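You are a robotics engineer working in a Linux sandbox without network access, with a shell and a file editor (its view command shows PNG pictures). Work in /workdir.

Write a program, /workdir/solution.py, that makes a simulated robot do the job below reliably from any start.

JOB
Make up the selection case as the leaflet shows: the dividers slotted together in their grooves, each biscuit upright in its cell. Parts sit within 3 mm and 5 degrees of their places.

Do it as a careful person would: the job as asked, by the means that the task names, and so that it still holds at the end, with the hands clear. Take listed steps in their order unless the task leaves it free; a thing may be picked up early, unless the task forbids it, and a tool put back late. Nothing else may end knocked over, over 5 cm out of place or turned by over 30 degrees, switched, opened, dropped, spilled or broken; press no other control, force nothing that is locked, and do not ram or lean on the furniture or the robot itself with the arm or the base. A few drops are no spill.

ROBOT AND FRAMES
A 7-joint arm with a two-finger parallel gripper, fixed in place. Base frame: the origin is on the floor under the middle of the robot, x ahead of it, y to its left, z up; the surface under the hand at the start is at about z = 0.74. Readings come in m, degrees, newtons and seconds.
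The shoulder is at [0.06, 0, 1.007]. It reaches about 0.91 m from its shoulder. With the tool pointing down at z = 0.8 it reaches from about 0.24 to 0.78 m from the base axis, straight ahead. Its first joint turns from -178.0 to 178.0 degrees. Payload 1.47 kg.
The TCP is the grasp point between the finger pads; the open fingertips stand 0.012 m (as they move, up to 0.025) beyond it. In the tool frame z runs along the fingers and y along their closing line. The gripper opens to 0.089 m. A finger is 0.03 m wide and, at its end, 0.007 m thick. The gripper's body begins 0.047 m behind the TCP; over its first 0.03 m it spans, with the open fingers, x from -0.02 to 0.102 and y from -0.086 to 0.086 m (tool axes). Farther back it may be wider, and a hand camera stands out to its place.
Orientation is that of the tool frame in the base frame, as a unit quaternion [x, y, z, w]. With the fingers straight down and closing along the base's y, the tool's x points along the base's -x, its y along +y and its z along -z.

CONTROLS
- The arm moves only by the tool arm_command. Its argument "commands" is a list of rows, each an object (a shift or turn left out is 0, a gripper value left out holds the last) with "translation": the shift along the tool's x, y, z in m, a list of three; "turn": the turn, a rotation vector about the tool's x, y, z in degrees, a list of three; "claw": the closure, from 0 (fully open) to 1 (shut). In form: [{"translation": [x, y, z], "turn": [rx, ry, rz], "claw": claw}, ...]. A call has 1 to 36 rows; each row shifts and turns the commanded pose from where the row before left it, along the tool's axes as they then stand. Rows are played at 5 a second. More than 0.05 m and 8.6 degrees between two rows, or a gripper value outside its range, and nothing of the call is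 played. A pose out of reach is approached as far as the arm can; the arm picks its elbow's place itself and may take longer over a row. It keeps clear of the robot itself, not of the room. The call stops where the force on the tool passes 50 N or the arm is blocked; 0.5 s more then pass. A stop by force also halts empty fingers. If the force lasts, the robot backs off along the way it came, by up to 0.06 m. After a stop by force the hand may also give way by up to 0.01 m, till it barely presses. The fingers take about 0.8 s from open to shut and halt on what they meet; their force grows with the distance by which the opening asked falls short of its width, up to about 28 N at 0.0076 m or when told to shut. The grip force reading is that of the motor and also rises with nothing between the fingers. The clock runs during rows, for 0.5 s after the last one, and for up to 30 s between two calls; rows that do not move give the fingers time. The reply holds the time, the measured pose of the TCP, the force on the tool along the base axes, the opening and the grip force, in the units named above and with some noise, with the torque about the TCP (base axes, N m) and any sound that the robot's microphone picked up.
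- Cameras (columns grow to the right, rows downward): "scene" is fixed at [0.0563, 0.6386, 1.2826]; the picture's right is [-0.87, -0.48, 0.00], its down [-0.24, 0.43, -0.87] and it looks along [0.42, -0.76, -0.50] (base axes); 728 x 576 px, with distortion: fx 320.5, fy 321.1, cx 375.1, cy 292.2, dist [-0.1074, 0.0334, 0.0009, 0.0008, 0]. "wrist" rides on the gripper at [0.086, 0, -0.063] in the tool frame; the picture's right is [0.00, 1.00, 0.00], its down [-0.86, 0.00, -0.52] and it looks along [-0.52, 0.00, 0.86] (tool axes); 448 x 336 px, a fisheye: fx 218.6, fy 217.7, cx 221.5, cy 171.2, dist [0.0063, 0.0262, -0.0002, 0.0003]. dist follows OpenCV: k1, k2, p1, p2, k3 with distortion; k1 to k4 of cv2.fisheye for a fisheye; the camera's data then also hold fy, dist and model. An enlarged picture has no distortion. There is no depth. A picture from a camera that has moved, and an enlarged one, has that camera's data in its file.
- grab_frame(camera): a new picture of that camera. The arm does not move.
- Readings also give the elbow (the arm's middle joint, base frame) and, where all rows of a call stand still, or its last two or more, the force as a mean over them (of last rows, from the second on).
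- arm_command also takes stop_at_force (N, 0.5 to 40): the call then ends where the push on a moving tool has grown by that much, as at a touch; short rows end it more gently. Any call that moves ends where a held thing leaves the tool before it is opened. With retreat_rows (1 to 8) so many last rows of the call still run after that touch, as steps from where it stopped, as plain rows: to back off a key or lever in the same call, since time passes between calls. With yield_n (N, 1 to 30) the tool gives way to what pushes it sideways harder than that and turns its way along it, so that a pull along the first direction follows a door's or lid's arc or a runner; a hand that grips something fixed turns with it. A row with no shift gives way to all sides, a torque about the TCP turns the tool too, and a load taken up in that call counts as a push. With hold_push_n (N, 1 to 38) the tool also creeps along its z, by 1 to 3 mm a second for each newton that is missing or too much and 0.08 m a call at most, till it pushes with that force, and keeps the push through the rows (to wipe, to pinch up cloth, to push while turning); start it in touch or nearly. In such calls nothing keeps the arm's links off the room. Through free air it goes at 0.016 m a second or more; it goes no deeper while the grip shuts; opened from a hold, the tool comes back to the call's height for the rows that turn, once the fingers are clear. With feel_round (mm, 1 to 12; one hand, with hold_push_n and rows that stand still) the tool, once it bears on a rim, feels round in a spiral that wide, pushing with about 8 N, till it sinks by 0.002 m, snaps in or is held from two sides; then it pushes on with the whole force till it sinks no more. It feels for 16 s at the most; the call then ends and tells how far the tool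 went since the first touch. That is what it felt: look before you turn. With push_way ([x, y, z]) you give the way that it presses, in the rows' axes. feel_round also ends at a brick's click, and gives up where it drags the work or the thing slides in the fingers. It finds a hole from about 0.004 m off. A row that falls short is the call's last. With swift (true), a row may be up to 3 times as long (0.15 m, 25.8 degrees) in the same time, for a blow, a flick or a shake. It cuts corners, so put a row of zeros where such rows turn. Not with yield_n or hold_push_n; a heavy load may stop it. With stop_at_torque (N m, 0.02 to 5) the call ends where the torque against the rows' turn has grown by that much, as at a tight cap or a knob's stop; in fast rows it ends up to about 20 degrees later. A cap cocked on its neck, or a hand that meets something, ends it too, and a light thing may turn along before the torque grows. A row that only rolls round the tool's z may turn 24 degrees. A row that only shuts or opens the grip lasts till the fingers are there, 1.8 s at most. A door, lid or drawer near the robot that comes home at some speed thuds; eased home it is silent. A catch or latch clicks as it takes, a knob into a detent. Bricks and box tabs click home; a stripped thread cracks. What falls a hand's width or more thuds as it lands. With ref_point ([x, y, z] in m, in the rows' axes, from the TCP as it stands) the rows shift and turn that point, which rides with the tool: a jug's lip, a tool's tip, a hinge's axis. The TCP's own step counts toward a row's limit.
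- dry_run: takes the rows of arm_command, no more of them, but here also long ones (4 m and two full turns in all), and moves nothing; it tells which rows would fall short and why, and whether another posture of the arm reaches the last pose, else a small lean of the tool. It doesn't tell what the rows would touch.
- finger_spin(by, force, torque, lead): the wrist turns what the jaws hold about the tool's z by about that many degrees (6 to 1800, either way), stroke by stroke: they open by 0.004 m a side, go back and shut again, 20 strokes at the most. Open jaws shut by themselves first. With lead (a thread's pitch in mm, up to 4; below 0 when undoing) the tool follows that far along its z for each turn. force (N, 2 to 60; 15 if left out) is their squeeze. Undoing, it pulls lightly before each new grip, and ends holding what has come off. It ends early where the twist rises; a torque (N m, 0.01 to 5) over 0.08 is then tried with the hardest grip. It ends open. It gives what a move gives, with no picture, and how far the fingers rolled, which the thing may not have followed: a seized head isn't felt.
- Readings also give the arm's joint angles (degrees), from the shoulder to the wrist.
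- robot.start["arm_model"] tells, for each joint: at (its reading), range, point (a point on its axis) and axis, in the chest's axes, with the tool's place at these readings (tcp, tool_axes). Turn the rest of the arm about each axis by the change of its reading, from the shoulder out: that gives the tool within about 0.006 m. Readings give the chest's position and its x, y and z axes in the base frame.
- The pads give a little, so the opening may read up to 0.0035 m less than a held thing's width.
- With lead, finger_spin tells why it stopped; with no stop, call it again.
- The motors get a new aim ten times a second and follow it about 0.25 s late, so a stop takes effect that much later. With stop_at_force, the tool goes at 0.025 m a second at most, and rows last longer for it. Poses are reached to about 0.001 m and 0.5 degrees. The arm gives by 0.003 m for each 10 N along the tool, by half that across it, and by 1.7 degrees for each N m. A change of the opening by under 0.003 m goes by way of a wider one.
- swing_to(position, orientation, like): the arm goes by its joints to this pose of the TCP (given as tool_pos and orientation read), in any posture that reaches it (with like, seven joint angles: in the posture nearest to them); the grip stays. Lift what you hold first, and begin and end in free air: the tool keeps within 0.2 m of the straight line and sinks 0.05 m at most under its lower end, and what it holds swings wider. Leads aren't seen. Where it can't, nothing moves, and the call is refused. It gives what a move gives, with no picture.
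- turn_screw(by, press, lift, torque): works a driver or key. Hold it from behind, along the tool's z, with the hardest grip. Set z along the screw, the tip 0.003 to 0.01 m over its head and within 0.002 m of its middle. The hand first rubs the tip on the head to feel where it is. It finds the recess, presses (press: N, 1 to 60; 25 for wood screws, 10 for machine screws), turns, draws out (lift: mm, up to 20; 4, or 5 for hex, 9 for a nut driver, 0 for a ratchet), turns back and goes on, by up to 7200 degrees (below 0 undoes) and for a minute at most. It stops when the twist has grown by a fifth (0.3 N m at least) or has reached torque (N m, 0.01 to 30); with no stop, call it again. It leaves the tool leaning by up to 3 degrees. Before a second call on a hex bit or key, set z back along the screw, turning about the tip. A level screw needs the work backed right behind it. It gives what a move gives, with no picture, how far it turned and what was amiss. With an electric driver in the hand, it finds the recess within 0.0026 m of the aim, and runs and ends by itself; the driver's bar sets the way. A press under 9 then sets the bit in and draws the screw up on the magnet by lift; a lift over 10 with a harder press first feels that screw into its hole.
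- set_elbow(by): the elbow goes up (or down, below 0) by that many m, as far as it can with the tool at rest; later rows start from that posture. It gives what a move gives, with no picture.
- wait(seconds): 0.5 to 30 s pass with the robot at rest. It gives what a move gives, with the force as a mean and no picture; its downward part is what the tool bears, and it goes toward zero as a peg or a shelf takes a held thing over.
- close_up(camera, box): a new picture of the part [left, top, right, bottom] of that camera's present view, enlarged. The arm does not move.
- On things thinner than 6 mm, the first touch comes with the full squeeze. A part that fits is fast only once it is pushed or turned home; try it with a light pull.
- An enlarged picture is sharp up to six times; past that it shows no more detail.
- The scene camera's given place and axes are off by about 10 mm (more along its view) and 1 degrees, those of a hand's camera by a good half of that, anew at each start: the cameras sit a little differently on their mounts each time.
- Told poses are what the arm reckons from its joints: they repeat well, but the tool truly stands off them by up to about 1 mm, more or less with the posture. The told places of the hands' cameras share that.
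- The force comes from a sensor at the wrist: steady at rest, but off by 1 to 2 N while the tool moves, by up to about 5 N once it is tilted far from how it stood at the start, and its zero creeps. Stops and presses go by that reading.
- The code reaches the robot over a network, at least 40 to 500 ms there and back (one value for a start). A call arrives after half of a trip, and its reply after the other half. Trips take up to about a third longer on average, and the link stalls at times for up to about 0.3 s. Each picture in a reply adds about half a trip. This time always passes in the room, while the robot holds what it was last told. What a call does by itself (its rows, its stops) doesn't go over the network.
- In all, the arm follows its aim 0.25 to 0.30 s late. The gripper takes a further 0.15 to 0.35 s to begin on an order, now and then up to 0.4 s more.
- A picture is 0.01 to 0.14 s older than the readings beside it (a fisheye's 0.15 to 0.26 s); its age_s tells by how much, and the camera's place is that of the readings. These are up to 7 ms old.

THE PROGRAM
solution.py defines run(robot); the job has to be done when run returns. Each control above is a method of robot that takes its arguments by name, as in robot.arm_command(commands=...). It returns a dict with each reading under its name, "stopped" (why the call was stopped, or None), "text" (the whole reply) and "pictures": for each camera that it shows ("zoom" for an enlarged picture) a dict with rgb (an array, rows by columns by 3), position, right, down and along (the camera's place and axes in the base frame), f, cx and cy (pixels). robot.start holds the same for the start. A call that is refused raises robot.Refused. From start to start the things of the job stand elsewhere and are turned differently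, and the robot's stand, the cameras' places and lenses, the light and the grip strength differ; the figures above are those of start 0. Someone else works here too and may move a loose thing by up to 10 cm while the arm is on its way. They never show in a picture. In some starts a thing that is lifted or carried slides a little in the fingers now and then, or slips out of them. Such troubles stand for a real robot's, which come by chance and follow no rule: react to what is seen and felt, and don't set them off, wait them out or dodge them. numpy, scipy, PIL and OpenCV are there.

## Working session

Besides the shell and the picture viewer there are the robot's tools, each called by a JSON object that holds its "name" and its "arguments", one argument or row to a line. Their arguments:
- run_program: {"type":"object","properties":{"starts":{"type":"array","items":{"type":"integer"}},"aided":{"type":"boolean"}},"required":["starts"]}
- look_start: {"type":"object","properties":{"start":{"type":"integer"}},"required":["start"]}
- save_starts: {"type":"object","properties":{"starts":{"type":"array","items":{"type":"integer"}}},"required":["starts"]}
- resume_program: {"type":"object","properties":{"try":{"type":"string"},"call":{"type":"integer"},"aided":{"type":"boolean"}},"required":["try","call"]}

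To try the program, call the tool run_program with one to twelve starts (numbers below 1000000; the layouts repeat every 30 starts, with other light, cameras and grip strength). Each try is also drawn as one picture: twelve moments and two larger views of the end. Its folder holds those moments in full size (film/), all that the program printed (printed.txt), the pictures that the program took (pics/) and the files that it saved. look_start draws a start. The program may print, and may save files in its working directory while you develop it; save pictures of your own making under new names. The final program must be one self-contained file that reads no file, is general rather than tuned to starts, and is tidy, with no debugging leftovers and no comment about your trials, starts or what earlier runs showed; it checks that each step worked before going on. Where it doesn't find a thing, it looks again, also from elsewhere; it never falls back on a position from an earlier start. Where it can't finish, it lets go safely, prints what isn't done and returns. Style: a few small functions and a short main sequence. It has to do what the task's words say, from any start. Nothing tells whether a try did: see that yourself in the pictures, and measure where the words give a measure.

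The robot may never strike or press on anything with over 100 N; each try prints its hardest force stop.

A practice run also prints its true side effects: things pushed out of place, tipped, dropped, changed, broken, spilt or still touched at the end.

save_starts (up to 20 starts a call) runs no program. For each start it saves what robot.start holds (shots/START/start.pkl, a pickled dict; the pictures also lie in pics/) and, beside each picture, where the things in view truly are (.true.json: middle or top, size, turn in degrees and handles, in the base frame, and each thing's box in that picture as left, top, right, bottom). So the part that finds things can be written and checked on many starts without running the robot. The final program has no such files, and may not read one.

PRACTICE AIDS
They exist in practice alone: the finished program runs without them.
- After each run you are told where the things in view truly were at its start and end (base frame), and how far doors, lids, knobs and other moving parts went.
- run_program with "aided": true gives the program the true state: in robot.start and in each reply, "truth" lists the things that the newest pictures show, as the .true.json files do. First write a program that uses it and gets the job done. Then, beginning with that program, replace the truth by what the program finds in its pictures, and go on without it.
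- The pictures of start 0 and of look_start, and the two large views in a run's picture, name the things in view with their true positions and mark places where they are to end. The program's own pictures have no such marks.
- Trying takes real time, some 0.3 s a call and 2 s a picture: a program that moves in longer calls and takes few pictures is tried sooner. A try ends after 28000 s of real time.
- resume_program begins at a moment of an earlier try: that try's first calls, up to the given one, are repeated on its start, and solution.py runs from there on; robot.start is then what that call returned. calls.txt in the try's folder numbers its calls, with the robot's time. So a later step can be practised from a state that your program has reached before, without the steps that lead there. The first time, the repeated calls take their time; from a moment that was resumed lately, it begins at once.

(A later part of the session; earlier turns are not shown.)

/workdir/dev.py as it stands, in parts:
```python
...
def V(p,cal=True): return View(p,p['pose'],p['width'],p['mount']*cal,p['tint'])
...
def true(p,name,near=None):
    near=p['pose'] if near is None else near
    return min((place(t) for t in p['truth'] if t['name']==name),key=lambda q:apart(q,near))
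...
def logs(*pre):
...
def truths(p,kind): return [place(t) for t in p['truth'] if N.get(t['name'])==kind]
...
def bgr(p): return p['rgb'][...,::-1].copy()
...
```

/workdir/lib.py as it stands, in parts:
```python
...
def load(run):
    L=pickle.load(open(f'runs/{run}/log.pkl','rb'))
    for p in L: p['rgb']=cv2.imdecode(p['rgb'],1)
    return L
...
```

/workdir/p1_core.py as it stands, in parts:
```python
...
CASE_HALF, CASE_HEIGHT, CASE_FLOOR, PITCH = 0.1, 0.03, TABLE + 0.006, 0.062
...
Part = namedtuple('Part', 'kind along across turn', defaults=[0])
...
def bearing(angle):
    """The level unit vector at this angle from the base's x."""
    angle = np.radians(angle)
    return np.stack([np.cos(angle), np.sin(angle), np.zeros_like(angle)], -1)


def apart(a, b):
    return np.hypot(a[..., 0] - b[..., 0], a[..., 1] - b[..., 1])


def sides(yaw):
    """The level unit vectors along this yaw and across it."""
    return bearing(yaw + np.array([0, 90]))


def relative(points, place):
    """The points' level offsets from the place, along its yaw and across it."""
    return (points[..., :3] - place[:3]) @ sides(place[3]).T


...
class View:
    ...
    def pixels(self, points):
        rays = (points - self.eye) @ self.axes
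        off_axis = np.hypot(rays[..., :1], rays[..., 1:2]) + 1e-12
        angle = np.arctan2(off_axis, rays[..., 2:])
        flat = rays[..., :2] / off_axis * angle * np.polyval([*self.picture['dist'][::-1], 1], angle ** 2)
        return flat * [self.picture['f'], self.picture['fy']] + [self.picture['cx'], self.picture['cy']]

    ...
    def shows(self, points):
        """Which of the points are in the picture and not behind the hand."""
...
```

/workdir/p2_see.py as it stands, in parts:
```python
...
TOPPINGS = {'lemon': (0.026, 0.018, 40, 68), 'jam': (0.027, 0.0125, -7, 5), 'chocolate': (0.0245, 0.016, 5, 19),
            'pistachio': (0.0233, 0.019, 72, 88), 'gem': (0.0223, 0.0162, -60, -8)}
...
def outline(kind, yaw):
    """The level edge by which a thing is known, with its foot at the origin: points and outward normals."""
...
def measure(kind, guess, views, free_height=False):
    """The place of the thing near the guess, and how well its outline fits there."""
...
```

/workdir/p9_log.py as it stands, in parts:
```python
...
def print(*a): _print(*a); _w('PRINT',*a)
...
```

```bash
cd /workdir && cat > t_acc.py <<'E'
from dev import *
D=logs(*sys.argv[1:]); R=[]
for r,L in D.items():
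    yaws=[]
    for i in range(3,len(L)-2):
        c,a,b=L[i:i+3]
        if not(c['part'] and c['part'][0] in TOPPINGS and c['part']==a['part']==b['part'] and 0.035<c['width']<0.0415 and 0.0415<a['width']<0.045 and 'scan' not in a['tag']+b['tag']+c['tag']): continue
        part=Part(*c['part']); k=part.kind
        try: C=true(b,'selection case'); T=min(truths(b,k),key=lambda t:apart(t,b['pose'])); T0=min(truths(c,k),key=lambda t:apart(t,c['pose'])); P=min(truths(L[i-1],k),key=lambda t:apart(t,L[i-1]['pose']))
        except ValueError: continue
        va,vb,vc=V(a),V(b),V(c)
        cm=measure('case',C,[va,vb]).place; cc=measure('case',C,[vc]).place
        C[3]=np.clip(cm[3],C[3]-.5,C[3]+.5)
        cell=np.round(relative(T,C)/PITCH)*PITCH
        g=lambda C:C[:3]+cell@sides(C[3])
        m=measure(k,T,[va,vb],True).place; m1=measure(k,T,[va]).place; m2=measure(k,T,[va,vb]).place
        S=sides(c['pose'][3]); Sp=sides(L[i-1]['pose'][3]); Sb=sides(b['pose'][3])
        pm=measure(k,P,[V(L[i-2]),V(L[i-1])],True).place; p1=measure(k,P,[V(L[i-2])]).place
        e=T[:3]-g(C)
        R.append((r,k,np.r_[S@e,Sb@(m[:3]-g(cm)-e),Sb@(m1[:3]-g(cm)-e),Sb@(m2[:3]-g(cm)-e),S@(g(cc)-g(C)),S@(T0[:3]-c['pose'][:3]),Sp@(pm-P)[:3],Sp@(p1-P)[:3],m[2]-T[2],pm[2]-P[2],c['pose'][4]*1e-3]*1e3))
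pickle.dump(R,open('acc.pkl','wb'))
print('            true err | chk free | chk 1 | chk fix | goal err | inhand | pick free | pick 1 | dz cell dz pick lean')
A=np.array([x[2] for x in R]); print('mean',A.mean(0).round(1),len(A)); print('sd  ',A.std(0).round(1))
for k in TOPPINGS: print(k[:4],np.mean([x[2] for x in R if x[1]==k],0).round(1))
for k in D: print(k[-2:],' ',np.mean([x[2] for x in R if x[0]==k],0).round(1))
E
python3 t_acc.py 014 012 2>/dev/null
```

```text
            true err | chk free | chk 1 | chk fix | goal err | inhand | pick free | pick 1 | dz cell dz pick lean
mean [-0.4 -0.1  0.2  0.3  0.   0.3 -0.1  0.2 -0.4 -0.1 -5.1 -1.4  0.2  0.1  0.1  0.1  0.6  0.2  0.8] 221
sd   [ 2.8  2.4  0.9  0.7  0.5  0.5  0.5  0.5  0.7  0.5 33.7 16.7  0.9  0.7  0.6  0.5  1.4  1.2  3.2]
lemo [-0.  -0.2 -0.4  0.1 -0.2  0.3 -0.4  0.1  0.1 -0.2  0.7 -0.1 -0.1 -0.3  0.3 -0.3  0.1 -1.   1.6]
jam [-0.9 -0.   0.5  0.3  0.2  0.2  0.2  0.2 -0.5 -0.1 -0.3 -0.1  0.6  0.1  0.2  0.   0.8  1.   0.7]
choc [ 0.1 -0.2 -0.1  0.2 -0.1  0.3 -0.1  0.3 -0.  -0.2  0.1 -0.  -0.1  0.1 -0.1  0.2 -0.1 -0.3  0.1]
pist [-0.5 -0.4  0.6  0.3 -0.1  0.3 -0.4  0.3 -0.6  0.  -9.4 -5.4  0.2  0.2 -0.   0.1  2.2  0.1  1.2]
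gem [ -0.5   0.3   0.3   0.4   0.2   0.2   0.2   0.2  -0.7  -0.3 -12.6  -0.6   0.2   0.   -0.    0.1  -0.2   0.5   0.8]
31   [-0.5  0.2  0.   0.5 -0.1  0.6 -0.2  0.5 -0.4  0.1 -0.3  0.2  0.3  0.5  0.2  0.7  0.6  0.2  0.9]
32   [-0.9 -0.4  0.4  0.4  0.3  0.5  0.2  0.5 -0.4 -0.4 -0.6 -0.   0.1  0.2  0.   0.3  0.7 -0.  -0.2]
33   [-0.5 -0.2  0.  -0.1 -0.1 -0.  -0.  -0.  -0.1 -0.1  0.1  0.   0.3 -0.2  0.2 -0.3  0.   0.3  1.5]
34   [-1.2 -0.1  0.4  0.5  0.2  0.5  0.1  0.5 -0.8  0.1  0.3  0.1  0.3  0.5  0.2  0.6  0.8  0.2  1.1]
35   [-0.8 -0.2  0.5  0.3  0.3  0.3  0.2  0.3 -1.1 -0.1 -0.2 -0.2 -0.5  0.2 -0.5  0.3  0.8  0.2 -0.1]
37   [-0.8 -0.4  0.4  0.3  0.3  0.2  0.1  0.2 -0.9 -0.4  0.6  0.4 -0.1 -0.  -0.3 -0.1  1.   0.1  1.1]
40   [-0.2 -0.4  0.   0.3 -0.1  0.3 -0.4  0.4 -0.2 -0.2  0.3 -0.4 -0.1 -0.3 -0.  -0.3  1.  -0.2 -0.1]
41   [-0.6 -0.5 -0.   0.5 -0.1  0.6 -0.1  0.5 -0.3 -0.4  0.1  0.1  0.2  0.   0.1  0.   0.1  0.2  0. ]
42   [-0.2  0.3  0.  -0.2 -0.2 -0.3 -0.2 -0.3  0.2  0.1 -0.3  0.   0.7 -0.2  0.7 -0.3  0.6  0.1  1.1]
46   [-1.  -0.   0.5  0.2  0.3  0.4  0.5  0.2  0.4  0.5 -1.2 -0.5  1.3  0.2  1.3  0.3  0.1 -0.2  0. ]
48   nan
49   [-0.1  0.1 -0.2  0.5 -0.4  0.5 -0.5  0.4 -0.3  0.1  0.7 -0.3  0.   0.3 -0.1  0.3  0.5 -0.1  1.8]
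30   [-0.7 -0.4 -0.2  0.2 -0.3  0.1 -0.5  0.1 -1.  -0.1  0.5 -0.4 -0.2 -0.2 -0.3 -0.2  0.6  0.3  0.9]
31   [ -0.7   1.2   0.4   0.3  -0.1   0.2  -0.1   0.3  -0.   -0.2 -12.9   1.1   0.2   0.2   0.2   0.1   0.7   0.    0. ]
33   [  0.4   0.6   0.    0.5  -0.3   0.3  -0.2   0.2   0.1  -0.3 -32.6  -4.4   0.9  -1.    0.3  -0.5   0.1   0.6   1.8]
35   nan
36   [-0.7  0.1  0.8 -0.1  0.5 -0.1  0.6 -0.2 -0.8 -0.3  0.   0.2  0.1 -0.5 -0.  -0.5  0.6 -0.   0.4]
37   [-0.2 -0.4 -0.   0.3 -0.1  0.3 -0.3  0.2 -0.4 -0.6  1.1  0.3 -0.2  0.  -0.3  0.   1.   0.2  1.2]
38   [-0.3 -0.   0.3  0.3  0.1  0.3 -0.   0.2 -0.4 -0.4  1.3 -0.  -0.1 -0.1 -0.1 -0.   0.7 -0.6  2.8]
39   [-0.6  0.1  0.3  0.5  0.2  0.4  0.2  0.4 -0.2  0.  -0.4 -0.1  0.7  0.6  0.6  0.7  0.3 -0.  -0. ]
40   [  1.9  -0.3   1.    0.8   0.2   0.1  -0.1   0.1  -0.4  -0.2 -39.3 -10.5   0.1   0.1   0.    0.1   1.7   0.1  -0. ]
44   [-0.5  0.2  0.1  0.2 -0.1 -0.  -0.3  0.2 -0.6 -0.3  0.2  0.1  0.  -0.1 -0.3 -0.1  1.2  1.5  1. ]
46   [ -1.1  -1.7   0.1   0.2   0.1   0.3   0.1   0.2  -1.1  -0.3 -18.9 -13.7   0.1   0.7  -0.7   0.1   0.2   0.8  -0.1]
48   [ 0.1  0.2  0.1  0.1 -0.   0.1  0.1  0.   0.3  0.2  1.1 -0.2  0.1  0.2  0.2  0.3  0.  -0.   3.8]
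```

```bash
cd /workdir && python3 - <<'E'
from dev import *
R=pickle.load(open('acc.pkl','rb')); R=[x for x in R if abs(x[2][10:12]).max()<6 and abs(x[2][:2]).max()<6]
A=np.array([x[2] for x in R]); print('      true err | chk free | chk 1 | chk fix | goal err | inhand | pick free | pick 1 | dz cell dz pick lean')
print('mean',A.mean(0).round(1),len(A)); print('sd  ',A.std(0).round(2))
for k in TOPPINGS: print(k[:4],np.mean([x[2] for x in R if x[1]==k],0).round(1))
print(np.percentile(np.hypot(*A[:,:2].T),[50,90,97,100]))
print(np.corrcoef(A[:,[0,8,10,12,14]].T)[0].round(2),np.corrcoef(A[:,[1,9,11,13,15]].T)[0].round(2))
E
grep -h " lower" runs/014*/trace.txt | python3 -c "
import sys,re,numpy as np
A=np.array([[float(x) for x in re.search(r'\[(.*?)\]',l)[1].split()] for l in sys.stdin]); A=A[abs(A[:,2])<2.5]; print(len(A),A.mean(0).round(2),A.std(0).round(2),np.percentile(np.hypot(*A[:,:2].T),[50,90,99]))"
```

```text
      true err | chk free | chk 1 | chk fix | goal err | inhand | pick free | pick 1 | dz cell dz pick lean
mean [-0.5 -0.1  0.2  0.3  0.   0.3 -0.1  0.2 -0.4 -0.1  0.  -0.   0.1  0.1  0.1  0.1  0.6  0.1  0.5] 210
sd   [1.01 0.85 0.63 0.47 0.51 0.49 0.55 0.47 0.74 0.48 1.22 0.42 0.65 0.47 0.6  0.5  1.22 1.04 2.06]
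lemo [-0.  -0.2 -0.4  0.1 -0.2  0.3 -0.4  0.1  0.1 -0.2  0.7 -0.1 -0.1 -0.3  0.3 -0.3  0.1 -1.   1.6]
jam [-1.  -0.   0.5  0.3  0.3  0.3  0.2  0.3 -0.5 -0.2 -0.6 -0.1  0.6  0.1  0.2  0.1  0.9  1.1 -0. ]
choc [ 0.1 -0.2 -0.1  0.2 -0.1  0.3 -0.1  0.3 -0.  -0.2  0.1 -0.  -0.1  0.1 -0.1  0.2 -0.1 -0.3  0.1]
pist [-0.7 -0.1  0.5  0.2 -0.1  0.3 -0.4  0.2 -0.6  0.   0.3 -0.1  0.1  0.1 -0.   0.1  2.2  0.1  1. ]
gem [-0.9 -0.3  0.1  0.2  0.2  0.3  0.2  0.2 -0.8 -0.2 -0.1  0.   0.1  0.1  0.   0.1 -0.4  0.4  0.2]
[1.17 2.18 2.79 3.39]
[ 1.    0.55  0.32 -0.32 -0.18] [1.   0.24 0.07 0.11 0.15]
322 [0.05 0.01 0.17] [0.42 0.44 0.77] [0.5        0.94125375 1.28978963]
```

```bash
cd /workdir && cat > t_acc2.py <<'E'
from dev import *
D=logs(*sys.argv[1:]); R=[]
for r,L in D.items():
    for i in range(3,len(L)-2):
        c,a,b=L[i:i+3]
        if not(c['part'] and c['part'][0] in TOPPINGS and c['part']==a['part']==b['part'] and 0.035<c['width']<0.0415 and 0.0415<a['width']<0.045 and 'scan' not in a['tag']+b['tag']+c['tag']): continue
        part=Part(*c['part']); k=part.kind
        if abs(c['pose'][3]-a['pose'][3])>5 or abs(c['pose'][3]-b['pose'][3])>5: continue
        try: C=true(b,'selection case'); T=min(truths(b,k),key=lambda t:apart(t,b['pose']));  P=min(truths(L[i-1],k),key=lambda t:apart(t,L[i-1]['pose']))
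        except ValueError: continue
        if apart(T,b['pose'])>0.015 or apart(P,L[i-1]['pose'])>0.015: continue
        va,vb,vc=V(a),V(b),V(c)
        cm=measure('case',C,[va,vb]).place; C[3]=np.clip(cm[3],C[3]-.5,C[3]+.5)
        cell=np.round(relative(T,C)/PITCH)*PITCH
        g=lambda C:C[:3]+cell@sides(C[3])
        S=sides(c['pose'][3]); Sp=sides(L[i-1]['pose'][3])
        p2,p1=V(L[i-2]),V(L[i-1])
        G=[S@(g(measure('case',C,v).place)-g(C)) for v in ([vc],[va],[va,vc])]+[[0,0]]
        Pk=[Sp@(measure(k,P,v,f).place-P)[:3] for v,f in (([p2,p1],1),([p2],0),([p2,p1],0),([p1],0))]
        R.append((r,k,np.array(G)*1e3,np.array(Pk)*1e3,cell@sides(C[3])@S[0]))
pickle.dump(R,open('acc2.pkl','wb'))
G=np.array([x[2] for x in R]);P=np.array([x[3] for x in R]); A=np.array([x[4] for x in R]); print(len(R))
for i,n in enumerate(('hover','lookout','both','truth')):
    print(n,G[:,i].mean(0),G[:,i].std(0),'by cell',[G[abs(A-a)<0.02,i,0].mean().round(2) for a in (-.062,0,.062)],'| minus pick',[((G[:,i,0]-P[:,j,0]).mean().round(2).item(),(G[:,i,0]-P[:,j,0]).std().round(2).item()) for j in range(4)])
E
python3 t_acc2.py 014 012 2>/dev/null
```

```text
215
hover [-0.39 -0.13] [0.75 0.49] by cell [np.float64(-0.54), np.float64(0.05), np.float64(-0.67)] | minus pick [(-0.52, 0.87), (-0.44, 0.76), (-0.49, 0.74), (-0.52, 0.81)]
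lookout [-0.17 -0.09] [0.63 0.44] by cell [np.float64(-0.2), np.float64(-0.35), np.float64(0.02)] | minus pick [(-0.3, 0.65), (-0.22, 0.63), (-0.27, 0.63), (-0.3, 0.79)]
both [-0.12 -0.12] [0.49 0.41] by cell [np.float64(-0.24), np.float64(0.05), np.float64(-0.19)] | minus pick [(-0.25, 0.62), (-0.17, 0.52), (-0.22, 0.51), (-0.26, 0.66)]
truth [0. 0.] [0. 0.] by cell [np.float64(0.0), np.float64(0.0), np.float64(0.0)] | minus pick [(-0.13, 0.66), (-0.05, 0.6), (-0.1, 0.61), (-0.13, 0.76)]
```

```bash
cd /workdir && python3 - <<'E'
from dev import *
D=logs('014')
for r,L in D.items():
    J=np.array([p['joints'] for p in L]); print(r[-2:],'j3',J[::len(J)//14,2].round().astype(int),'max',np.abs(J).max(0).round())
import pickle,glob
s=pickle.load(open(glob.glob('shots/*/start.pkl')[0],'rb')); print([j['range'] for j in s['arm_model']['joints']] if 'joints' in s['arm_model'] else s['arm_model'])
E
```

```text
31 j3 [ -8   8  17  19   3   1 -19 -43 -36  -4 -12 -10  -6  -7  -4] max [ 92.  63.  50. 157.  34.  99. 134.]
32 j3 [ -7 -14 -12   3   2  18  20  27  24  27  21  22  12  25  19] max [ 52.  71.  33. 150.  29.  95. 136.]
33 j3 [ -9   0  -2  12   9  19 -10 -40 -40 -48 -42 -34 -25 -16   4  -4] max [ 58.  69.  64. 152.  33.  98. 134.]
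34 j3 [-14 -14 -24 -12  17  14  18  36  27  11  20  33  21  24   4] max [ 52.  64.  40. 156.  20.  95. 134.]
35 j3 [ -8  13  16  -2  -2  16  24   6  13  15  17  15  20  13 -18] max [ 39.  67.  24. 167.  17.  95. 124.]
37 j3 [ -9 -16   9  34  45 -10  -9  -3   4  25  26  29  24  41  36  31] max [ 70.  63.  85. 163.  35.  99. 142.]
40 j3 [ -7 -19 -16 -13   4   2   9   6 -12 -16 -16 -19 -15 -14 -18 -59] max [ 64.  73.  59. 162.  52.  94. 140.]
41 j3 [ -8 -21   8  10 -13 -12 -22 -33 -20 -23 -30 -32   9  15  72  25] max [115.  78. 101. 147.  46.  94. 124.]
42 j3 [-10 -21 -19 -15   1   0   4   1   6   5   6   8   6  10   8] max [ 51.  64.  21. 169.  18.  95. 131.]
46 j3 [ -8 -12  21  20   4   3  -7  -9  -6  -5  -8  -6  -8  -7 -19] max [ 48.  63.  34. 159.  17.  94. 136.]
48 j3 [ -6 -20 -14  22  21  20  19  18  16  13  10   5   7   4  -8] max [ 60.  64.  22. 120.  21.  96. 126.]
49 j3 [-10 -27 -25 -22  -6  -6  44  45  43  48 137 130 128 116 120  96  62] max [176.  77. 137. 154.  70. 109. 139.]
{'at': [74.75, -33.33, -38.12, 119.27, -19.95, 88.19, -137.92], 'range': [[-175.0, 175.0], [-116.0, 118.0], [-175.0, 175.0], [-3.0, 181.0], [-175.0, 175.0], [-95.0, 178.0], [-175.0, 175.0]], 'point': [[0.06, 0.0, 0.0], [0.06, 0.0, 0.0], [0.0176, -0.1553, 0.2448], [0.058, -0.1306, 0.2675], [0.3311, 0.0812, 0.3296], [0.3311, 0.0812, 0.3296], [0.3876, 0.1321, 0.2327]], 'axis': [[0.0, 0.0, 1.0], [-0.9648, 0.2631, 0.0], [-0.1446, -0.5302, 0.8355], [-0.6234, 0.7045, 0.3392], [0.741, 0.6707, -0.0313], [-0.6711, 0.7414, -0.002], [0.0015, -0.0013, -1.0]], 'slides': [False, False, False, False, False, False, False], 'tcp': [0.3878, 0.1319, 0.0829], 'tool_axes': [[-1.0, -0.0013, -0.0015], [-0.0013, 1.0, -0.0013], [0.0015, -0.0013, -1.0]]}
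```

```bash
cd /workdir && awk '$1>60 && $1<400' runs/014_start31/trace.txt | grep -v "fallen.*s-\?0.0\|scan case\|loose" | cut -c1-150 | head -90
```

```text
  64.1    lower [0.3 0.2 2.9] [-0.3, -0.1, -0.2]
  70.5   sight 9 cream [ 0.5628  0.2641  0.755  86.2   ] s0.23 err [-0.2 -0.9  9. ] dyaw 0.2 tilt 0
  72.4   measure 10 install case [ 0.5943  0.2621  0.74   86.2   ] s0.47 err [0.3 0.1 0. ] dyaw 0.2 tilt 0
  72.4   measure 10 install cream [ 0.5628  0.2646  0.7466 86.2   ] s0.46 err [-0.2 -0.4  0.6] dyaw 0.2 tilt 0
  72.4   SITS True cream [0.4 0.6 0.6] s0.46
  72.4 INSTALL ('cream', 0, -0.5, 0)
  75.5   sight 11 cream [ 0.5325  0.493   0.748  83.3   ] s0.34 err [-0.5 -1.   0. ] dyaw 0.3 tilt 0
  77.6   measure 12 install cream [ 0.5325  0.493   0.7485 83.4   ] s0.48 err [-0.5 -1.   0.5] dyaw 0.4 tilt 0
  83.8    lower [-0.1  0.   0.1] [-0.2, -0.2, -0.6]
  87.3   picked [ 0.5324  0.493   0.7807 83.3527 -0.      0.    ] 0.004 25.6
  90.5   measure 13 install case [ 0.5941  0.2621  0.74   86.3   ] s0.49 err [0.1 0.1 0. ] dyaw 0.3 tilt 0
  95.7    lower [ 0.5 -0.   2.6] [-0.3, -0.1, -0.4]
 102.1   sight 14 cream [ 0.6251  0.2701  0.77   86.5   ] s0.26 err [ 0.1  9.1 24. ] dyaw -0.5 tilt 0
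 104.1   measure 15 install case [ 0.5941  0.2621  0.74   86.3   ] s0.44 err [0.1 0.1 0. ] dyaw 0.3 tilt 0
 104.1   measure 15 install cream [ 0.6244  0.2611  0.779  86.5   ] s0.30 err [-0.6  0.1 33. ] dyaw -0.5 tilt 0
 104.1   SITS False cream [ 1.   0.7 33. ] s0.30
 110.2    lower [ 0.2  0.1 -0.4] [0.2, -0.1, -0.6]
 115.3 PRINT cream divider for place (0, -0.5): the fingers did not get hold of it
 115.3 scan
 144.5   sight 20 cream [ 0.6249  0.2608  0.748  86.25  ] s0.31 err [-0.1 -0.2  2. ] dyaw -0.8 tilt 0
 144.5   sight 20 fallen cream [ 0.6349  0.2609  0.755  86.1   ] s0.15 err [ 9.9 -0.1  9. ] dyaw -0.9 tilt 0
 146.6   measure 21 install case [ 0.5942  0.262   0.74   86.35  ] s0.45 err [ 0.2 -0.   0. ] dyaw 0.4 tilt 0
 146.6   measure 21 install cream [ 0.6251  0.2604  0.7468 86.45  ] s0.55 err [ 0.1 -0.6  0.8] dyaw -0.6 tilt 0
 146.6   SITS True cream [0.4 0.1 0.8] s0.55
 146.6 INSTALL ('black', 0.5, 0, 90)
 149.7   sight 22 black [ 0.6518  0.4794  0.748  83.5   ] s0.48 err [-0.2 -0.6  0. ] dyaw 0.5 tilt 0
 149.7   sight 22 fallen black [ 0.6608  0.475   0.77   83.65  ] s0.14 err [ 8.8 -5.  22. ] dyaw 0.6 tilt 0
 152.0   measure 23 install black [ 0.6518  0.4794  0.7482 83.4   ] s0.46 err [-0.2 -0.6  0.2] dyaw 0.4 tilt 0
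 158.2    lower [-0.3 -0.6  0.5] [-0.1, -0.5, 0.0]
 161.6   picked [ 0.651   0.474   0.7799 83.4143 20.0717  0.0126] 0.0 23.2
 162.6 STOP stopped in row 1: the held thing left the tool; the commanded pose is now the me [0.6511, 0.4748, 0.8036] 0.0
 164.3 PRINT black divider for place (0.5, 0): stopped in row 1: the held thing left the tool; the commanded pose is now the measured one
 164.3 scan
 194.7   sight 28 black [ 0.6504  0.4755  0.77   83.5   ] s0.44 err [-0.6 -4.5 22. ] dyaw 0.5 tilt 0
 196.6   measure 29 install black [ 0.6502  0.475   0.7695 83.4   ] s0.44 err [-0.8 -5.  21.5] dyaw 0.4 tilt 0
 202.8    lower [-0.3  0.1 -0.2] [-0.2, -0.4, -0.4]
 208.0 PRINT black divider for place (0.5, 0): the fingers did not get hold of it
 208.0 scan
 238.8   sight 34 black [ 0.6512  0.4795  0.748  83.3   ] s0.36 err [ 0.2 -0.5  0. ] dyaw 0.3 tilt 0
 238.8   sight 34 fallen black [ 0.6449  0.476   0.77   80.2   ] s0.11 err [-6.1 -4.  22. ] dyaw -2.8 tilt 0
 241.2   measure 35 install black [ 0.6514  0.48    0.7487 83.4   ] s0.48 err [ 0.4 -0.   0.7] dyaw 0.4 tilt 0
 247.4    lower [0.5 0.5 0. ] [-0.2, -0.5, -0.1]
 250.8   picked [ 0.6516  0.4756  0.7798 83.5231 19.7307  0.139 ] 0.004 26.0
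 255.0   measure 36 install case [ 0.5945  0.262   0.74   86.25  ] s0.49 err [ 0.5 -0.   0. ] dyaw 0.2 tilt 0
 261.7    lower [ 0.1 -0.1  2.9] [0.0, -0.7, 0.0]
 268.7   sight 37 black [  0.609   0.293   0.746 176.15 ] s0.42 err [13. -1.  0.] dyaw 0.2 tilt 0
 271.1   measure 38 install case [ 0.595   0.2617  0.74   86.35  ] s0.42 err [ 1.  -1.3  0. ] dyaw 0.4 tilt 0
 271.1   measure 38 install black [  0.6071   0.2931   0.7548 176.3   ] s0.40 err [11.1 -0.9  8.8] dyaw 0.3 tilt 0
 271.1   SITS False black [-10.1  -1.1   8.8] s0.40
 277.2    lower [0.2 0.2 0.1] [0.1, 0.2, -0.1]
 280.6   picked [ 0.6073  0.2932  0.7869 -3.6693  0.0037 -0.1146] 0.004 26.5
 282.5   measure 39 install case [ 0.595   0.2622  0.74   86.45  ] s0.49 err [ 1.  -0.8  0. ] dyaw 0.4 tilt 0
 287.7    lower [ 0.6 -0.1 25.2] [1.3, -0.6, 1.7]
 289.1    lower [ 0.3  0.2 25.1] [0.4, -0.1, 0.5]
 290.5    lower [ 0.5  0.2 25.1] [0.2, -0.3, 0.6]
 295.2    lower [ 0.5  0.1 24.9] [-0.2, -0.1, 0.3]
 296.6    lower [ 0.9  0.1 24.9] [-0.1, 0.2, 0.8]
 298.0    lower [ 0.8  0.2 24.9] [-0.4, -0.3, 0.8]
 302.7    lower [ 0.   0.2 25.2] [0.3, -0.6, 0.1]
 304.1    lower [ 0.4  0.4 25.2] [-0.2, -0.5, 0.3]
 305.6    lower [ 0.8  0.3 25.2] [0.0, -0.4, 0.7]
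 310.2    lower [ 0.4  0.2 24.9] [0.4, -0.2, 0.3]
 311.6    lower [ 0.7  0.2 24.9] [0.0, 0.0, 0.8]
 313.0    lower [ 0.7  0.2 24.8] [0.1, -0.2, 0.6]
 317.6    lower [ 0.1 -0.2 25.3] [0.1, 0.1, 0.8]
 319.1    lower [ 0.2 -0.1 25.3] [-0.4, -0.4, 0.6]
 320.5    lower [ 0.2  0.1 25.2] [0.1, -0.4, 0.7]
 320.5   SET_DOWN
 325.8    lower [ 1.  -0.2  8.4] [0.2, -0.2, 0.8]
 329.2 PRINT black divider for place (0.5, 0): the divider does not go into its grooves
 329.2 scan
 359.8   sight 44 black [ 0.5981  0.2946  0.748  -3.3   ] s0.38 err [2.1 0.6 2. ] dyaw 0.7 tilt 0
 359.8   sight 44 fallen black [ 0.6085  0.3023  0.77   -3.45  ] s0.12 err [12.5  8.3 24. ] dyaw 0.6 tilt 0
 362.0   measure 45 install case [ 0.5949  0.2627  0.74   86.45  ] s0.42 err [ 0.9 -0.3  0. ] dyaw 0.4 tilt 0
 362.0   measure 45 install black [ 0.5981  0.2941  0.7494 -3.55  ] s0.53 err [2.1 0.1 3.4] dyaw 0.4 tilt 0
 362.0   SITS True black [-1.2 -0.4  3.4] s0.53
 362.0 INSTALL ('black', -0.5, 0, 90)
 366.3   sight 46 black [ 0.6122  0.4846  0.748  83.5   ] s0.42 err [0.2 0.6 0. ] dyaw 0.5 tilt 0
 366.3   sight 46 fallen black [ 0.6092  0.4868  0.748  82.45  ] s0.10 err [-2.8  2.8  0. ] dyaw -0.6 tilt 0
 368.7   measure 47 install black [ 0.6123  0.4849  0.7476 83.5   ] s0.49 err [ 0.3  0.9 -0.4] dyaw 0.5 tilt 0
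 374.9    lower [0.2 0.6 0.3] [0.2, -0.3, 0.1]
 378.3   picked [ 0.6114  0.4845  0.7796 83.7024  4.8751 -2.982 ] 0.004 25.6
 382.5   measure 48 install case [ 0.5952  0.2632  0.74   86.35  ] s0.48 err [1.2 0.2 0. ] dyaw 0.4 tilt 0
 387.8    lower [-0.6  0.1  1.7] [0.1, -0.5, 0.6]
 394.2   sight 49 black [  0.5945   0.2328   0.746  176.45  ] s0.47 err [ 2.5 -0.2  0. ] dyaw 0.5 tilt 0
 396.6   measure 50 install case [ 0.595  0.263  0.74  86.35 ] s0.47 err [1. 0. 0.] dyaw 0.4 tilt 0
 396.6   measure 50 install black [  0.594    0.2327   0.749  176.55  ] s0.54 err [ 2.  -0.3  3. ] dyaw 0.6 tilt 0
 396.6   SITS True black [-0.9 -0.6  3. ] s0.54
 396.6 INSTALL ('lemon', 0, 0, 0)
```

```bash
cd /workdir && cat mont.py; python3 - <<'E'
from dev import *
L=logs('014_start31')['014_start31']
ims=[]
for i in (14,15,28,29,37,38):
    p=L[i]; k=p['part'][0]; T=min(truths(p,k),key=lambda t:apart(t,p['pose'])); v=V(p); im=cv2.resize(bgr(p),None,fx=2,fy=2,interpolation=cv2.INTER_CUBIC)
    pts,n=outline(k,T[3]); pts=pts+T[:3]; e=np.abs(n@bearing(T[3]))>0.5
    for q,s in zip(v.pixels(pts[e]),v.shows(pts[e])): cv2.circle(im,tuple(((q+0.5)*2-0.5).round().astype(int)),1,(0,255,0) if s else (0,0,255),-1)
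    ims.append(im[:,290:600])
cv2.imwrite('pics/a.png',np.hstack(ims))
E
```

```text
import cv2,sys,numpy as np
def mont(out,files,n=3,rot=False,size=None,scale=1):
    ims=[cv2.imread(f) if isinstance(f,str) else f for f in files]
    if rot: ims=[i[::-1,::-1] for i in ims]
    h=max(i.shape[0] for i in ims); w=max(i.shape[1] for i in ims)
    ims=[cv2.copyMakeBorder(i,0,h-i.shape[0]+2,0,w-i.shape[1]+2,cv2.BORDER_CONSTANT) for i in ims]
    while len(ims)%n: ims.append(ims[0]*0)
    m=np.vstack([np.hstack(ims[i:i+n]) for i in range(0,len(ims),n)])
    if scale!=1: m=cv2.resize(m,None,fx=scale,fy=scale,interpolation=cv2.INTER_CUBIC if scale>1 else cv2.INTER_AREA)
    cv2.imwrite(out,m)
if __name__=='__main__':
    mont('pics/m.png',sys.argv[4:],int(sys.argv[1]),int(sys.argv[2]),scale=float(sys.argv[3]))
```

View /workdir/pics/a.png

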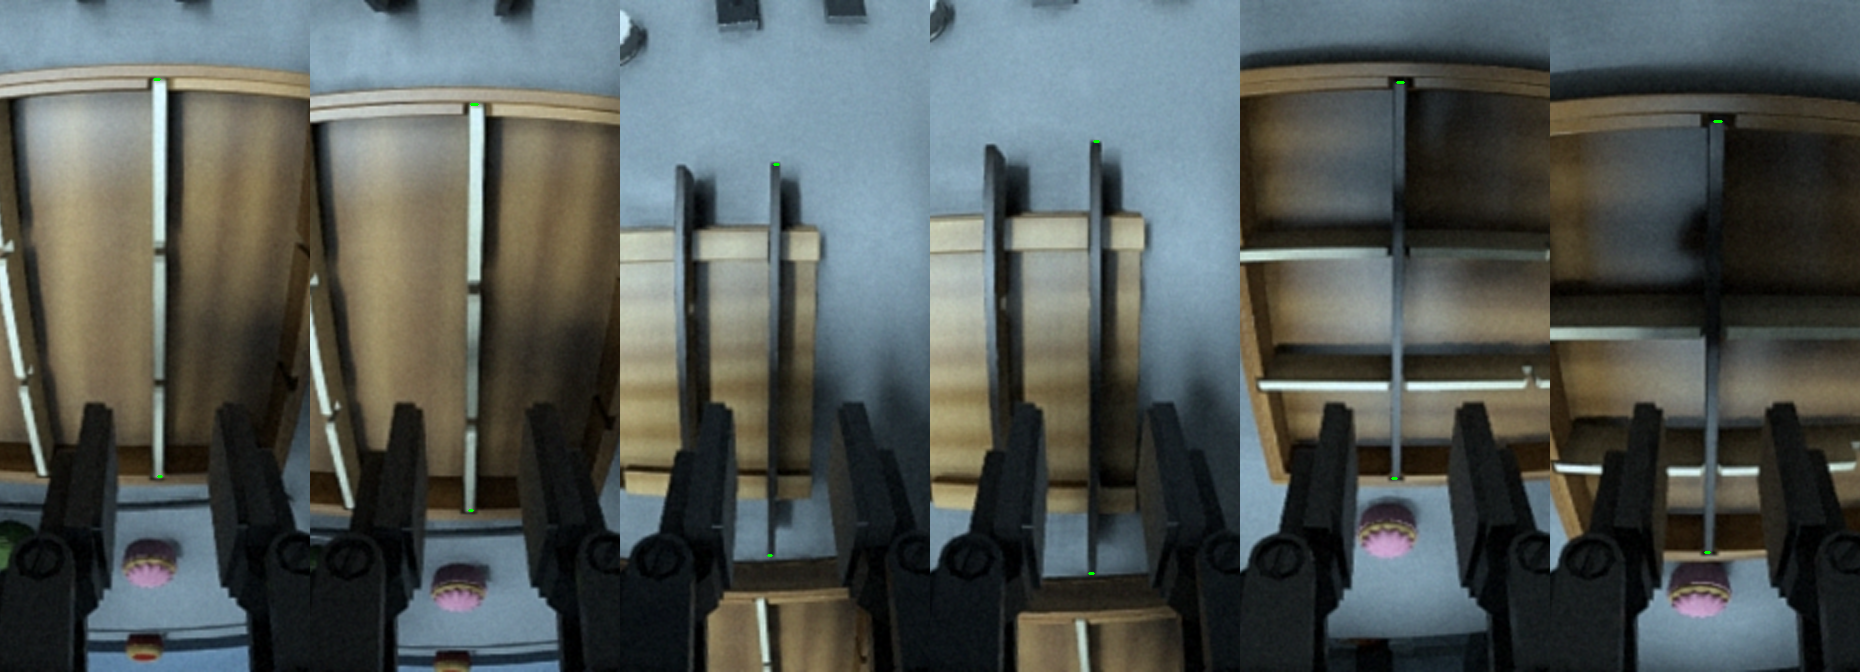

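```bash
cd /workdir; ls runs/014_start49; grep -h " picked" runs/014*/trace.txt | awk '{w=$(NF-1); if (w>0.02 && w<0.0375) printf "%s/%s ", w, $NF}'; echo; grep -n "48[0-8]\.[0-9]" runs/014_start49/calls.txt | cut -c1-220 | head; echo; grep -B6 "226.5 PRINT" runs/014_start35/trace.txt | cut -c1-160;  grep " picked" runs/014_start{35,49}/trace.txt | awk '{printf "%s/%s ", $(NF-1), $NF}'
```

```text
calls.txt
film
film.png
log.pkl
pics
printed.txt
solution.py
trace.txt
0.0361/7.1 0.036/6.1 0.0335/0.0 0.036/7.1 0.036/8.9 0.0372/14.7 0.0239/13.4 
305:305 481.7 s arm_command
306:306 483.0 s arm_command
307:307 484.4 s arm_command
308:308 485.9 s arm_command
309:309 487.8 s arm_command

 207.7    lower [-0.9  0.5 -0. ] [0.4, 0.9, 0.0]
 212.5   sight 34 jam [ 0.5939  0.1455  0.746  90.5   ] s0.37 err [-1.1  0.5  0. ] dyaw -0.0 tilt 0
 214.2   measure 35 install case [ 0.5952  0.207   0.74   90.45  ] s0.42 err [ 0.2 -1.   0. ] dyaw 0.4 tilt 0
 214.2   measure 35 install jam [ 0.5939  0.146   0.7477 90.5   ] s0.35 err [-1.1  1.   1.7] dyaw -0.0 tilt 0
 214.2   SITS False jam [1.  1.8 1.7] s0.35
 219.8    lower [ 0.5 -0.5  2.6] [0.3, 0.6, 0.2]
 226.5 PRINT jam biscuit for place (-1, 0): the fingers did not get hold of it
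0.004/25.9 0.004/25.7 0.004/26.2 0.004/25.5 0.0393/16.6 0.0384/17.0 0.0397/16.9 0.0393/16.8 0.0399/23.6 0.0389/16.7 0.0393/16.5 0.0397/17.4 0.0397/20.8 0.0393/16.7 0.038/16.3 0.0039/26.3 0.0039/25.6 0.0039/25.7 0.0039/26.3 0.0399/15.5 0.0399/16.1 0.0387/15.5 0.0387/13.4 0.0393/16.3 0.0393/15.6 0.0399/16.0 0.0399/16.6 0.0393/16.1 0.0399/16.6 
```

```bash
cd /workdir && awk '$1>395' runs/014_start34/trace.txt | grep -v "scan case\|loose\| sight\|look_over" | cut -c1-140 | head -90
```

```text
 400.3   measure 66 install case [ 0.5826  0.0853  0.74   91.25  ] s0.33 err [-0.4  0.3  0. ] dyaw 0.2 tilt 0
 400.3   measure 66 install pistachio [ 0.6435  0.1507  0.7488 91.15  ] s0.33 err [-1.5  0.7  2.8] dyaw -0.0 tilt 0
 400.3   SITS False pistachio [ 2.  -0.3  2.8] s0.33
 404.6    lower [ 0.6 -0.2  0.1] [0.0, 0.0, -0.4]
 407.6   picked [ 0.6439  0.1489  0.7906 91.1344  0.2423 -0.0834] 0.0375 13.6
 409.1   measure 67 install case [ 0.5826  0.0842  0.74   91.25  ] s0.31 err [-0.4 -0.8  0. ] dyaw 0.2 tilt 0
 413.7    lower [-0.2  0.1  2.6] [0.1, -0.1, -0.1]
 420.1   measure 69 install case [ 0.5828  0.0851  0.74   91.25  ] s0.34 err [-0.2  0.1  0. ] dyaw 0.2 tilt 0
 420.1   measure 69 install pistachio [ 0.642   0.1477  0.7491 91.25  ] s0.34 err [-1.   1.7  3.1] dyaw -0.0 tilt 0
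 420.1   SITS True pistachio [-0.8  1.4  3.1] s0.34
 420.1 INSTALL ('gem', 1, 1, 0)
 426.8   measure 71 install gem [ 0.5807 -0.1575  0.7443  0.    ] s0.31 err [-0.3  0.5  0.3] dyaw -0.0 tilt 0
 432.5    lower [-0.4 -0.1 -0.6] [0.0, -0.1, -0.4]
 436.2   picked [ 0.5803 -0.1576  0.7832 90.3244 -0.1625 -0.1616] 0.0393 14.9
 439.3   measure 72 install case [ 0.5832  0.0847  0.74   91.45  ] s0.30 err [ 0.2 -0.3  0. ] dyaw 0.4 tilt 0
 445.1    lower [-0.  -0.2  0.3] [-0.3, -0.1, -0.5]
 451.6   measure 74 install case [ 0.5827  0.0851  0.74   91.3   ] s0.34 err [-0.3  0.1  0. ] dyaw 0.3 tilt 0
 451.6   measure 74 install gem [ 0.5176  0.1445  0.7458 91.45  ] s0.30 err [-0.4  0.5 -0.2] dyaw 0.0 tilt 0
 451.6   SITS False gem [-1.1  1.7 -0.2] s0.30
 457.4    lower [ 0.8 -0.7 -0.1] [-0.2, 0.0, -0.5]
 461.3   picked [ 0.52    0.1449  0.7875 90.9725 -0.0817 -0.0803] 0.0385 14.7
 462.8   measure 75 install case [ 0.5832  0.0847  0.74   91.3   ] s0.31 err [ 0.2 -0.3  0. ] dyaw 0.3 tilt 0
 468.8    lower [-0.2  0.7 -0.5] [-0.1, 0.1, -0.4]
 475.5   measure 77 install case [ 0.5827  0.0852  0.74   91.3   ] s0.34 err [-0.3  0.2  0. ] dyaw 0.3 tilt 0
 475.5   measure 77 install gem [ 0.519   0.1455  0.746  91.3   ] s0.29 err [-0.   0.5  0. ] dyaw 0.0 tilt 0
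 475.5   SITS True gem [-0.3  0.3  0. ] s0.29
 475.5 INSTALL ('gem', -1, -1, 0)
 482.2   measure 79 install gem [ 0.5104 -0.1696  0.7439  0.    ] s0.30 err [-0.6  0.4 -0.1] dyaw 0.0 tilt 0
 488.0    lower [ 0.3 -0.9 -0.1] [-0.1, 0.2, -0.3]
 491.1   picked [ 0.5107 -0.1705  0.7832 90.081  -0.0001 -0.162 ] 0.0395 17.8
 493.9   measure 80 install case [ 0.5822  0.0835  0.74   91.2   ] s0.31 err [-0.8 -1.5  0. ] dyaw 0.2 tilt 0
 499.7    lower [-0.2 -0.4 -0.2] [-0.1, 0.2, -0.7]
 506.4   measure 82 install case [ 0.5822  0.0848  0.74   91.2   ] s0.39 err [ 0.2 -0.2  0. ] dyaw 0.2 tilt 0
 506.4   measure 82 install gem [ 0.6444  0.022   0.7465 91.2   ] s0.30 err [-0.6  1.   0.5] dyaw -0.0 tilt 0
 506.4   SITS False gem [-2.1  1.1  0.5] s0.30
 512.0    lower [ 1.2 -0.9  4.6] [-1.2, 0.2, 1.4]
 516.6   picked [ 0.6467  0.0226  0.7932 91.2971 -0.1657 -0.3223] 0.036 8.9
 518.1   measure 83 install case [ 0.5822  0.0836  0.74   91.4   ] s0.31 err [ 0.2 -1.4  0. ] dyaw 0.4 tilt 0
 524.0    lower [ 0.  -0.7  0.7] [-0.7, -0.1, 1.8]
 530.3   measure 85 install case [ 0.582   0.0843  0.74   91.25  ] s0.41 err [-0.  -0.7  0. ] dyaw 0.2 tilt 0
 530.3   measure 85 install gem [ 0.645   0.0212  0.7453 91.4   ] s0.29 err [-1.   0.2 -0.7] dyaw -0.0 tilt 0
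 530.3   SITS False gem [-2.4  0.4 -0.7] s0.29
 536.1    lower [ 0.4 -0.3  0.3] [-0.3, 0.3, -0.7]
 539.7 STOP stopped in row 5: the held thing left the tool; the commanded pose is now the me [0.6454, 0.0228, 0.8123] 0.0333
 541.3 PRINT gem biscuit for place (-1, -1): stopped in row 5: the held thing left the tool; the commanded pose is now the measured one
 541.3 scan
 563.1   measure 91 install case [ 0.5822  0.0847  0.74   91.1   ] s0.39 err [ 0.2 -0.3  0. ] dyaw 0.1 tilt 0
 563.1   measure 91 install gem [0.6446 0.0222 0.7468 0.    ] s0.29 err [-0.4  0.2  0.8] dyaw 0.0 tilt 0
 563.1   SITS True gem [-1.7  0.8  0.8] s0.29
 563.1   LOOK_OVER
 573.5   SITS True lemon [-0.   0.5  0. ] s0.42
 573.5   SITS False jam [-2.7  0.2  0. ] s0.28
 573.5   SITS True jam [-1.1  0.2  0. ] s0.37
 573.5   SITS True chocolate [0. 0. 0.] s0.37
 573.5   SITS True chocolate [ 0.9 -0.7  0. ] s0.35
 573.5   SITS False pistachio [-2.7 -1.1  0. ] s0.30
 573.5   SITS True pistachio [-1.3  0.7  0. ] s0.29
 573.5   SITS True gem [-0.5 -0.2  0. ] s0.27
 573.5   SITS True gem [-2.   0.2  0. ] s0.21
 573.5 INSTALL ('jam', -1, 0, 0)
 578.8   measure 95 install case [ 0.5822  0.0853  0.74   91.3   ] s0.28 err [0.2 0.3 0. ] dyaw 0.3 tilt 0
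 578.8   measure 95 install jam [ 0.5841  0.0204  0.7462 91.2   ] s0.40 err [0.1 0.4 0.2] dyaw -0.0 tilt 0
 578.8   SITS False jam [-2.9 -0.5  0.2] s0.40
 584.6    lower [-0.6  0.2  0.3] [-0.1, 0.1, -0.3]
 588.5   picked [  0.5832   0.0221   0.7884 -88.3792  -0.0822  -0.0799] 0.0385 13.8
 590.0   measure 96 install case [ 0.5824  0.0867  0.74   91.05  ] s0.26 err [0.4 1.7 0. ] dyaw 0.0 tilt 0
 596.1    lower [-0.1 -0.1  0. ] [-0.2, 0.4, 0.1]
 602.4   measure 98 install case [ 0.5824  0.0852  0.74   91.25  ] s0.28 err [0.4 0.2 0. ] dyaw 0.2 tilt 0
 602.4   measure 98 install jam [ 0.5837  0.0242  0.7468 91.05  ] s0.41 err [0.7 0.2 0.8] dyaw -0.0 tilt 0
 602.4   SITS True jam [1.  0.  0.8] s0.41
 602.4 INSTALL ('pistachio', -1, 1, 0)
 606.2   measure 100 install case [ 0.582   0.0854  0.74   91.45  ] s0.29 err [-0.   0.4  0. ] dyaw 0.4 tilt 0
 606.2   measure 100 install pistachio [ 0.5233  0.0186  0.7483 91.25  ] s0.31 err [ 0.3 -0.4  2.3] dyaw -0.0 tilt 0
 606.2   SITS False pistachio [-3.3 -1.6  2.3] s0.31
 612.0    lower [ 0.3 -0.7 -0.1] [-0.3, 0.1, -0.3]
 615.1   picked [  0.5222   0.0193   0.7904 -88.8663  -0.4028   0.2471] 0.0372 14.7
 616.7   measure 101 install case [ 0.5824  0.0868  0.74   91.1   ] s0.28 err [0.4 1.8 0. ] dyaw 0.1 tilt 0
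 622.5    lower [ 0.1 -1.1  2.3] [-0.4, 0.0, 0.4]
 629.0   measure 103 install case [ 0.5823  0.0859  0.74   91.2   ] s0.31 err [0.3 0.9 0. ] dyaw 0.2 tilt 0
 629.0   measure 103 install pistachio [ 0.5217  0.0231  0.7478 91.1   ] s0.32 err [0.7 0.1 1.8] dyaw -0.0 tilt 0
 629.0   SITS True pistachio [ 0.5 -0.1  1.8] s0.32
 631.4 PRINT The selection case is made up.
 631.4 END [0.5 1.1 0.5 0.5 0.  1.  1.  0.1 1.4 1.1 2.1 0.9 2.1] tilt 0.0 cpu 34
```

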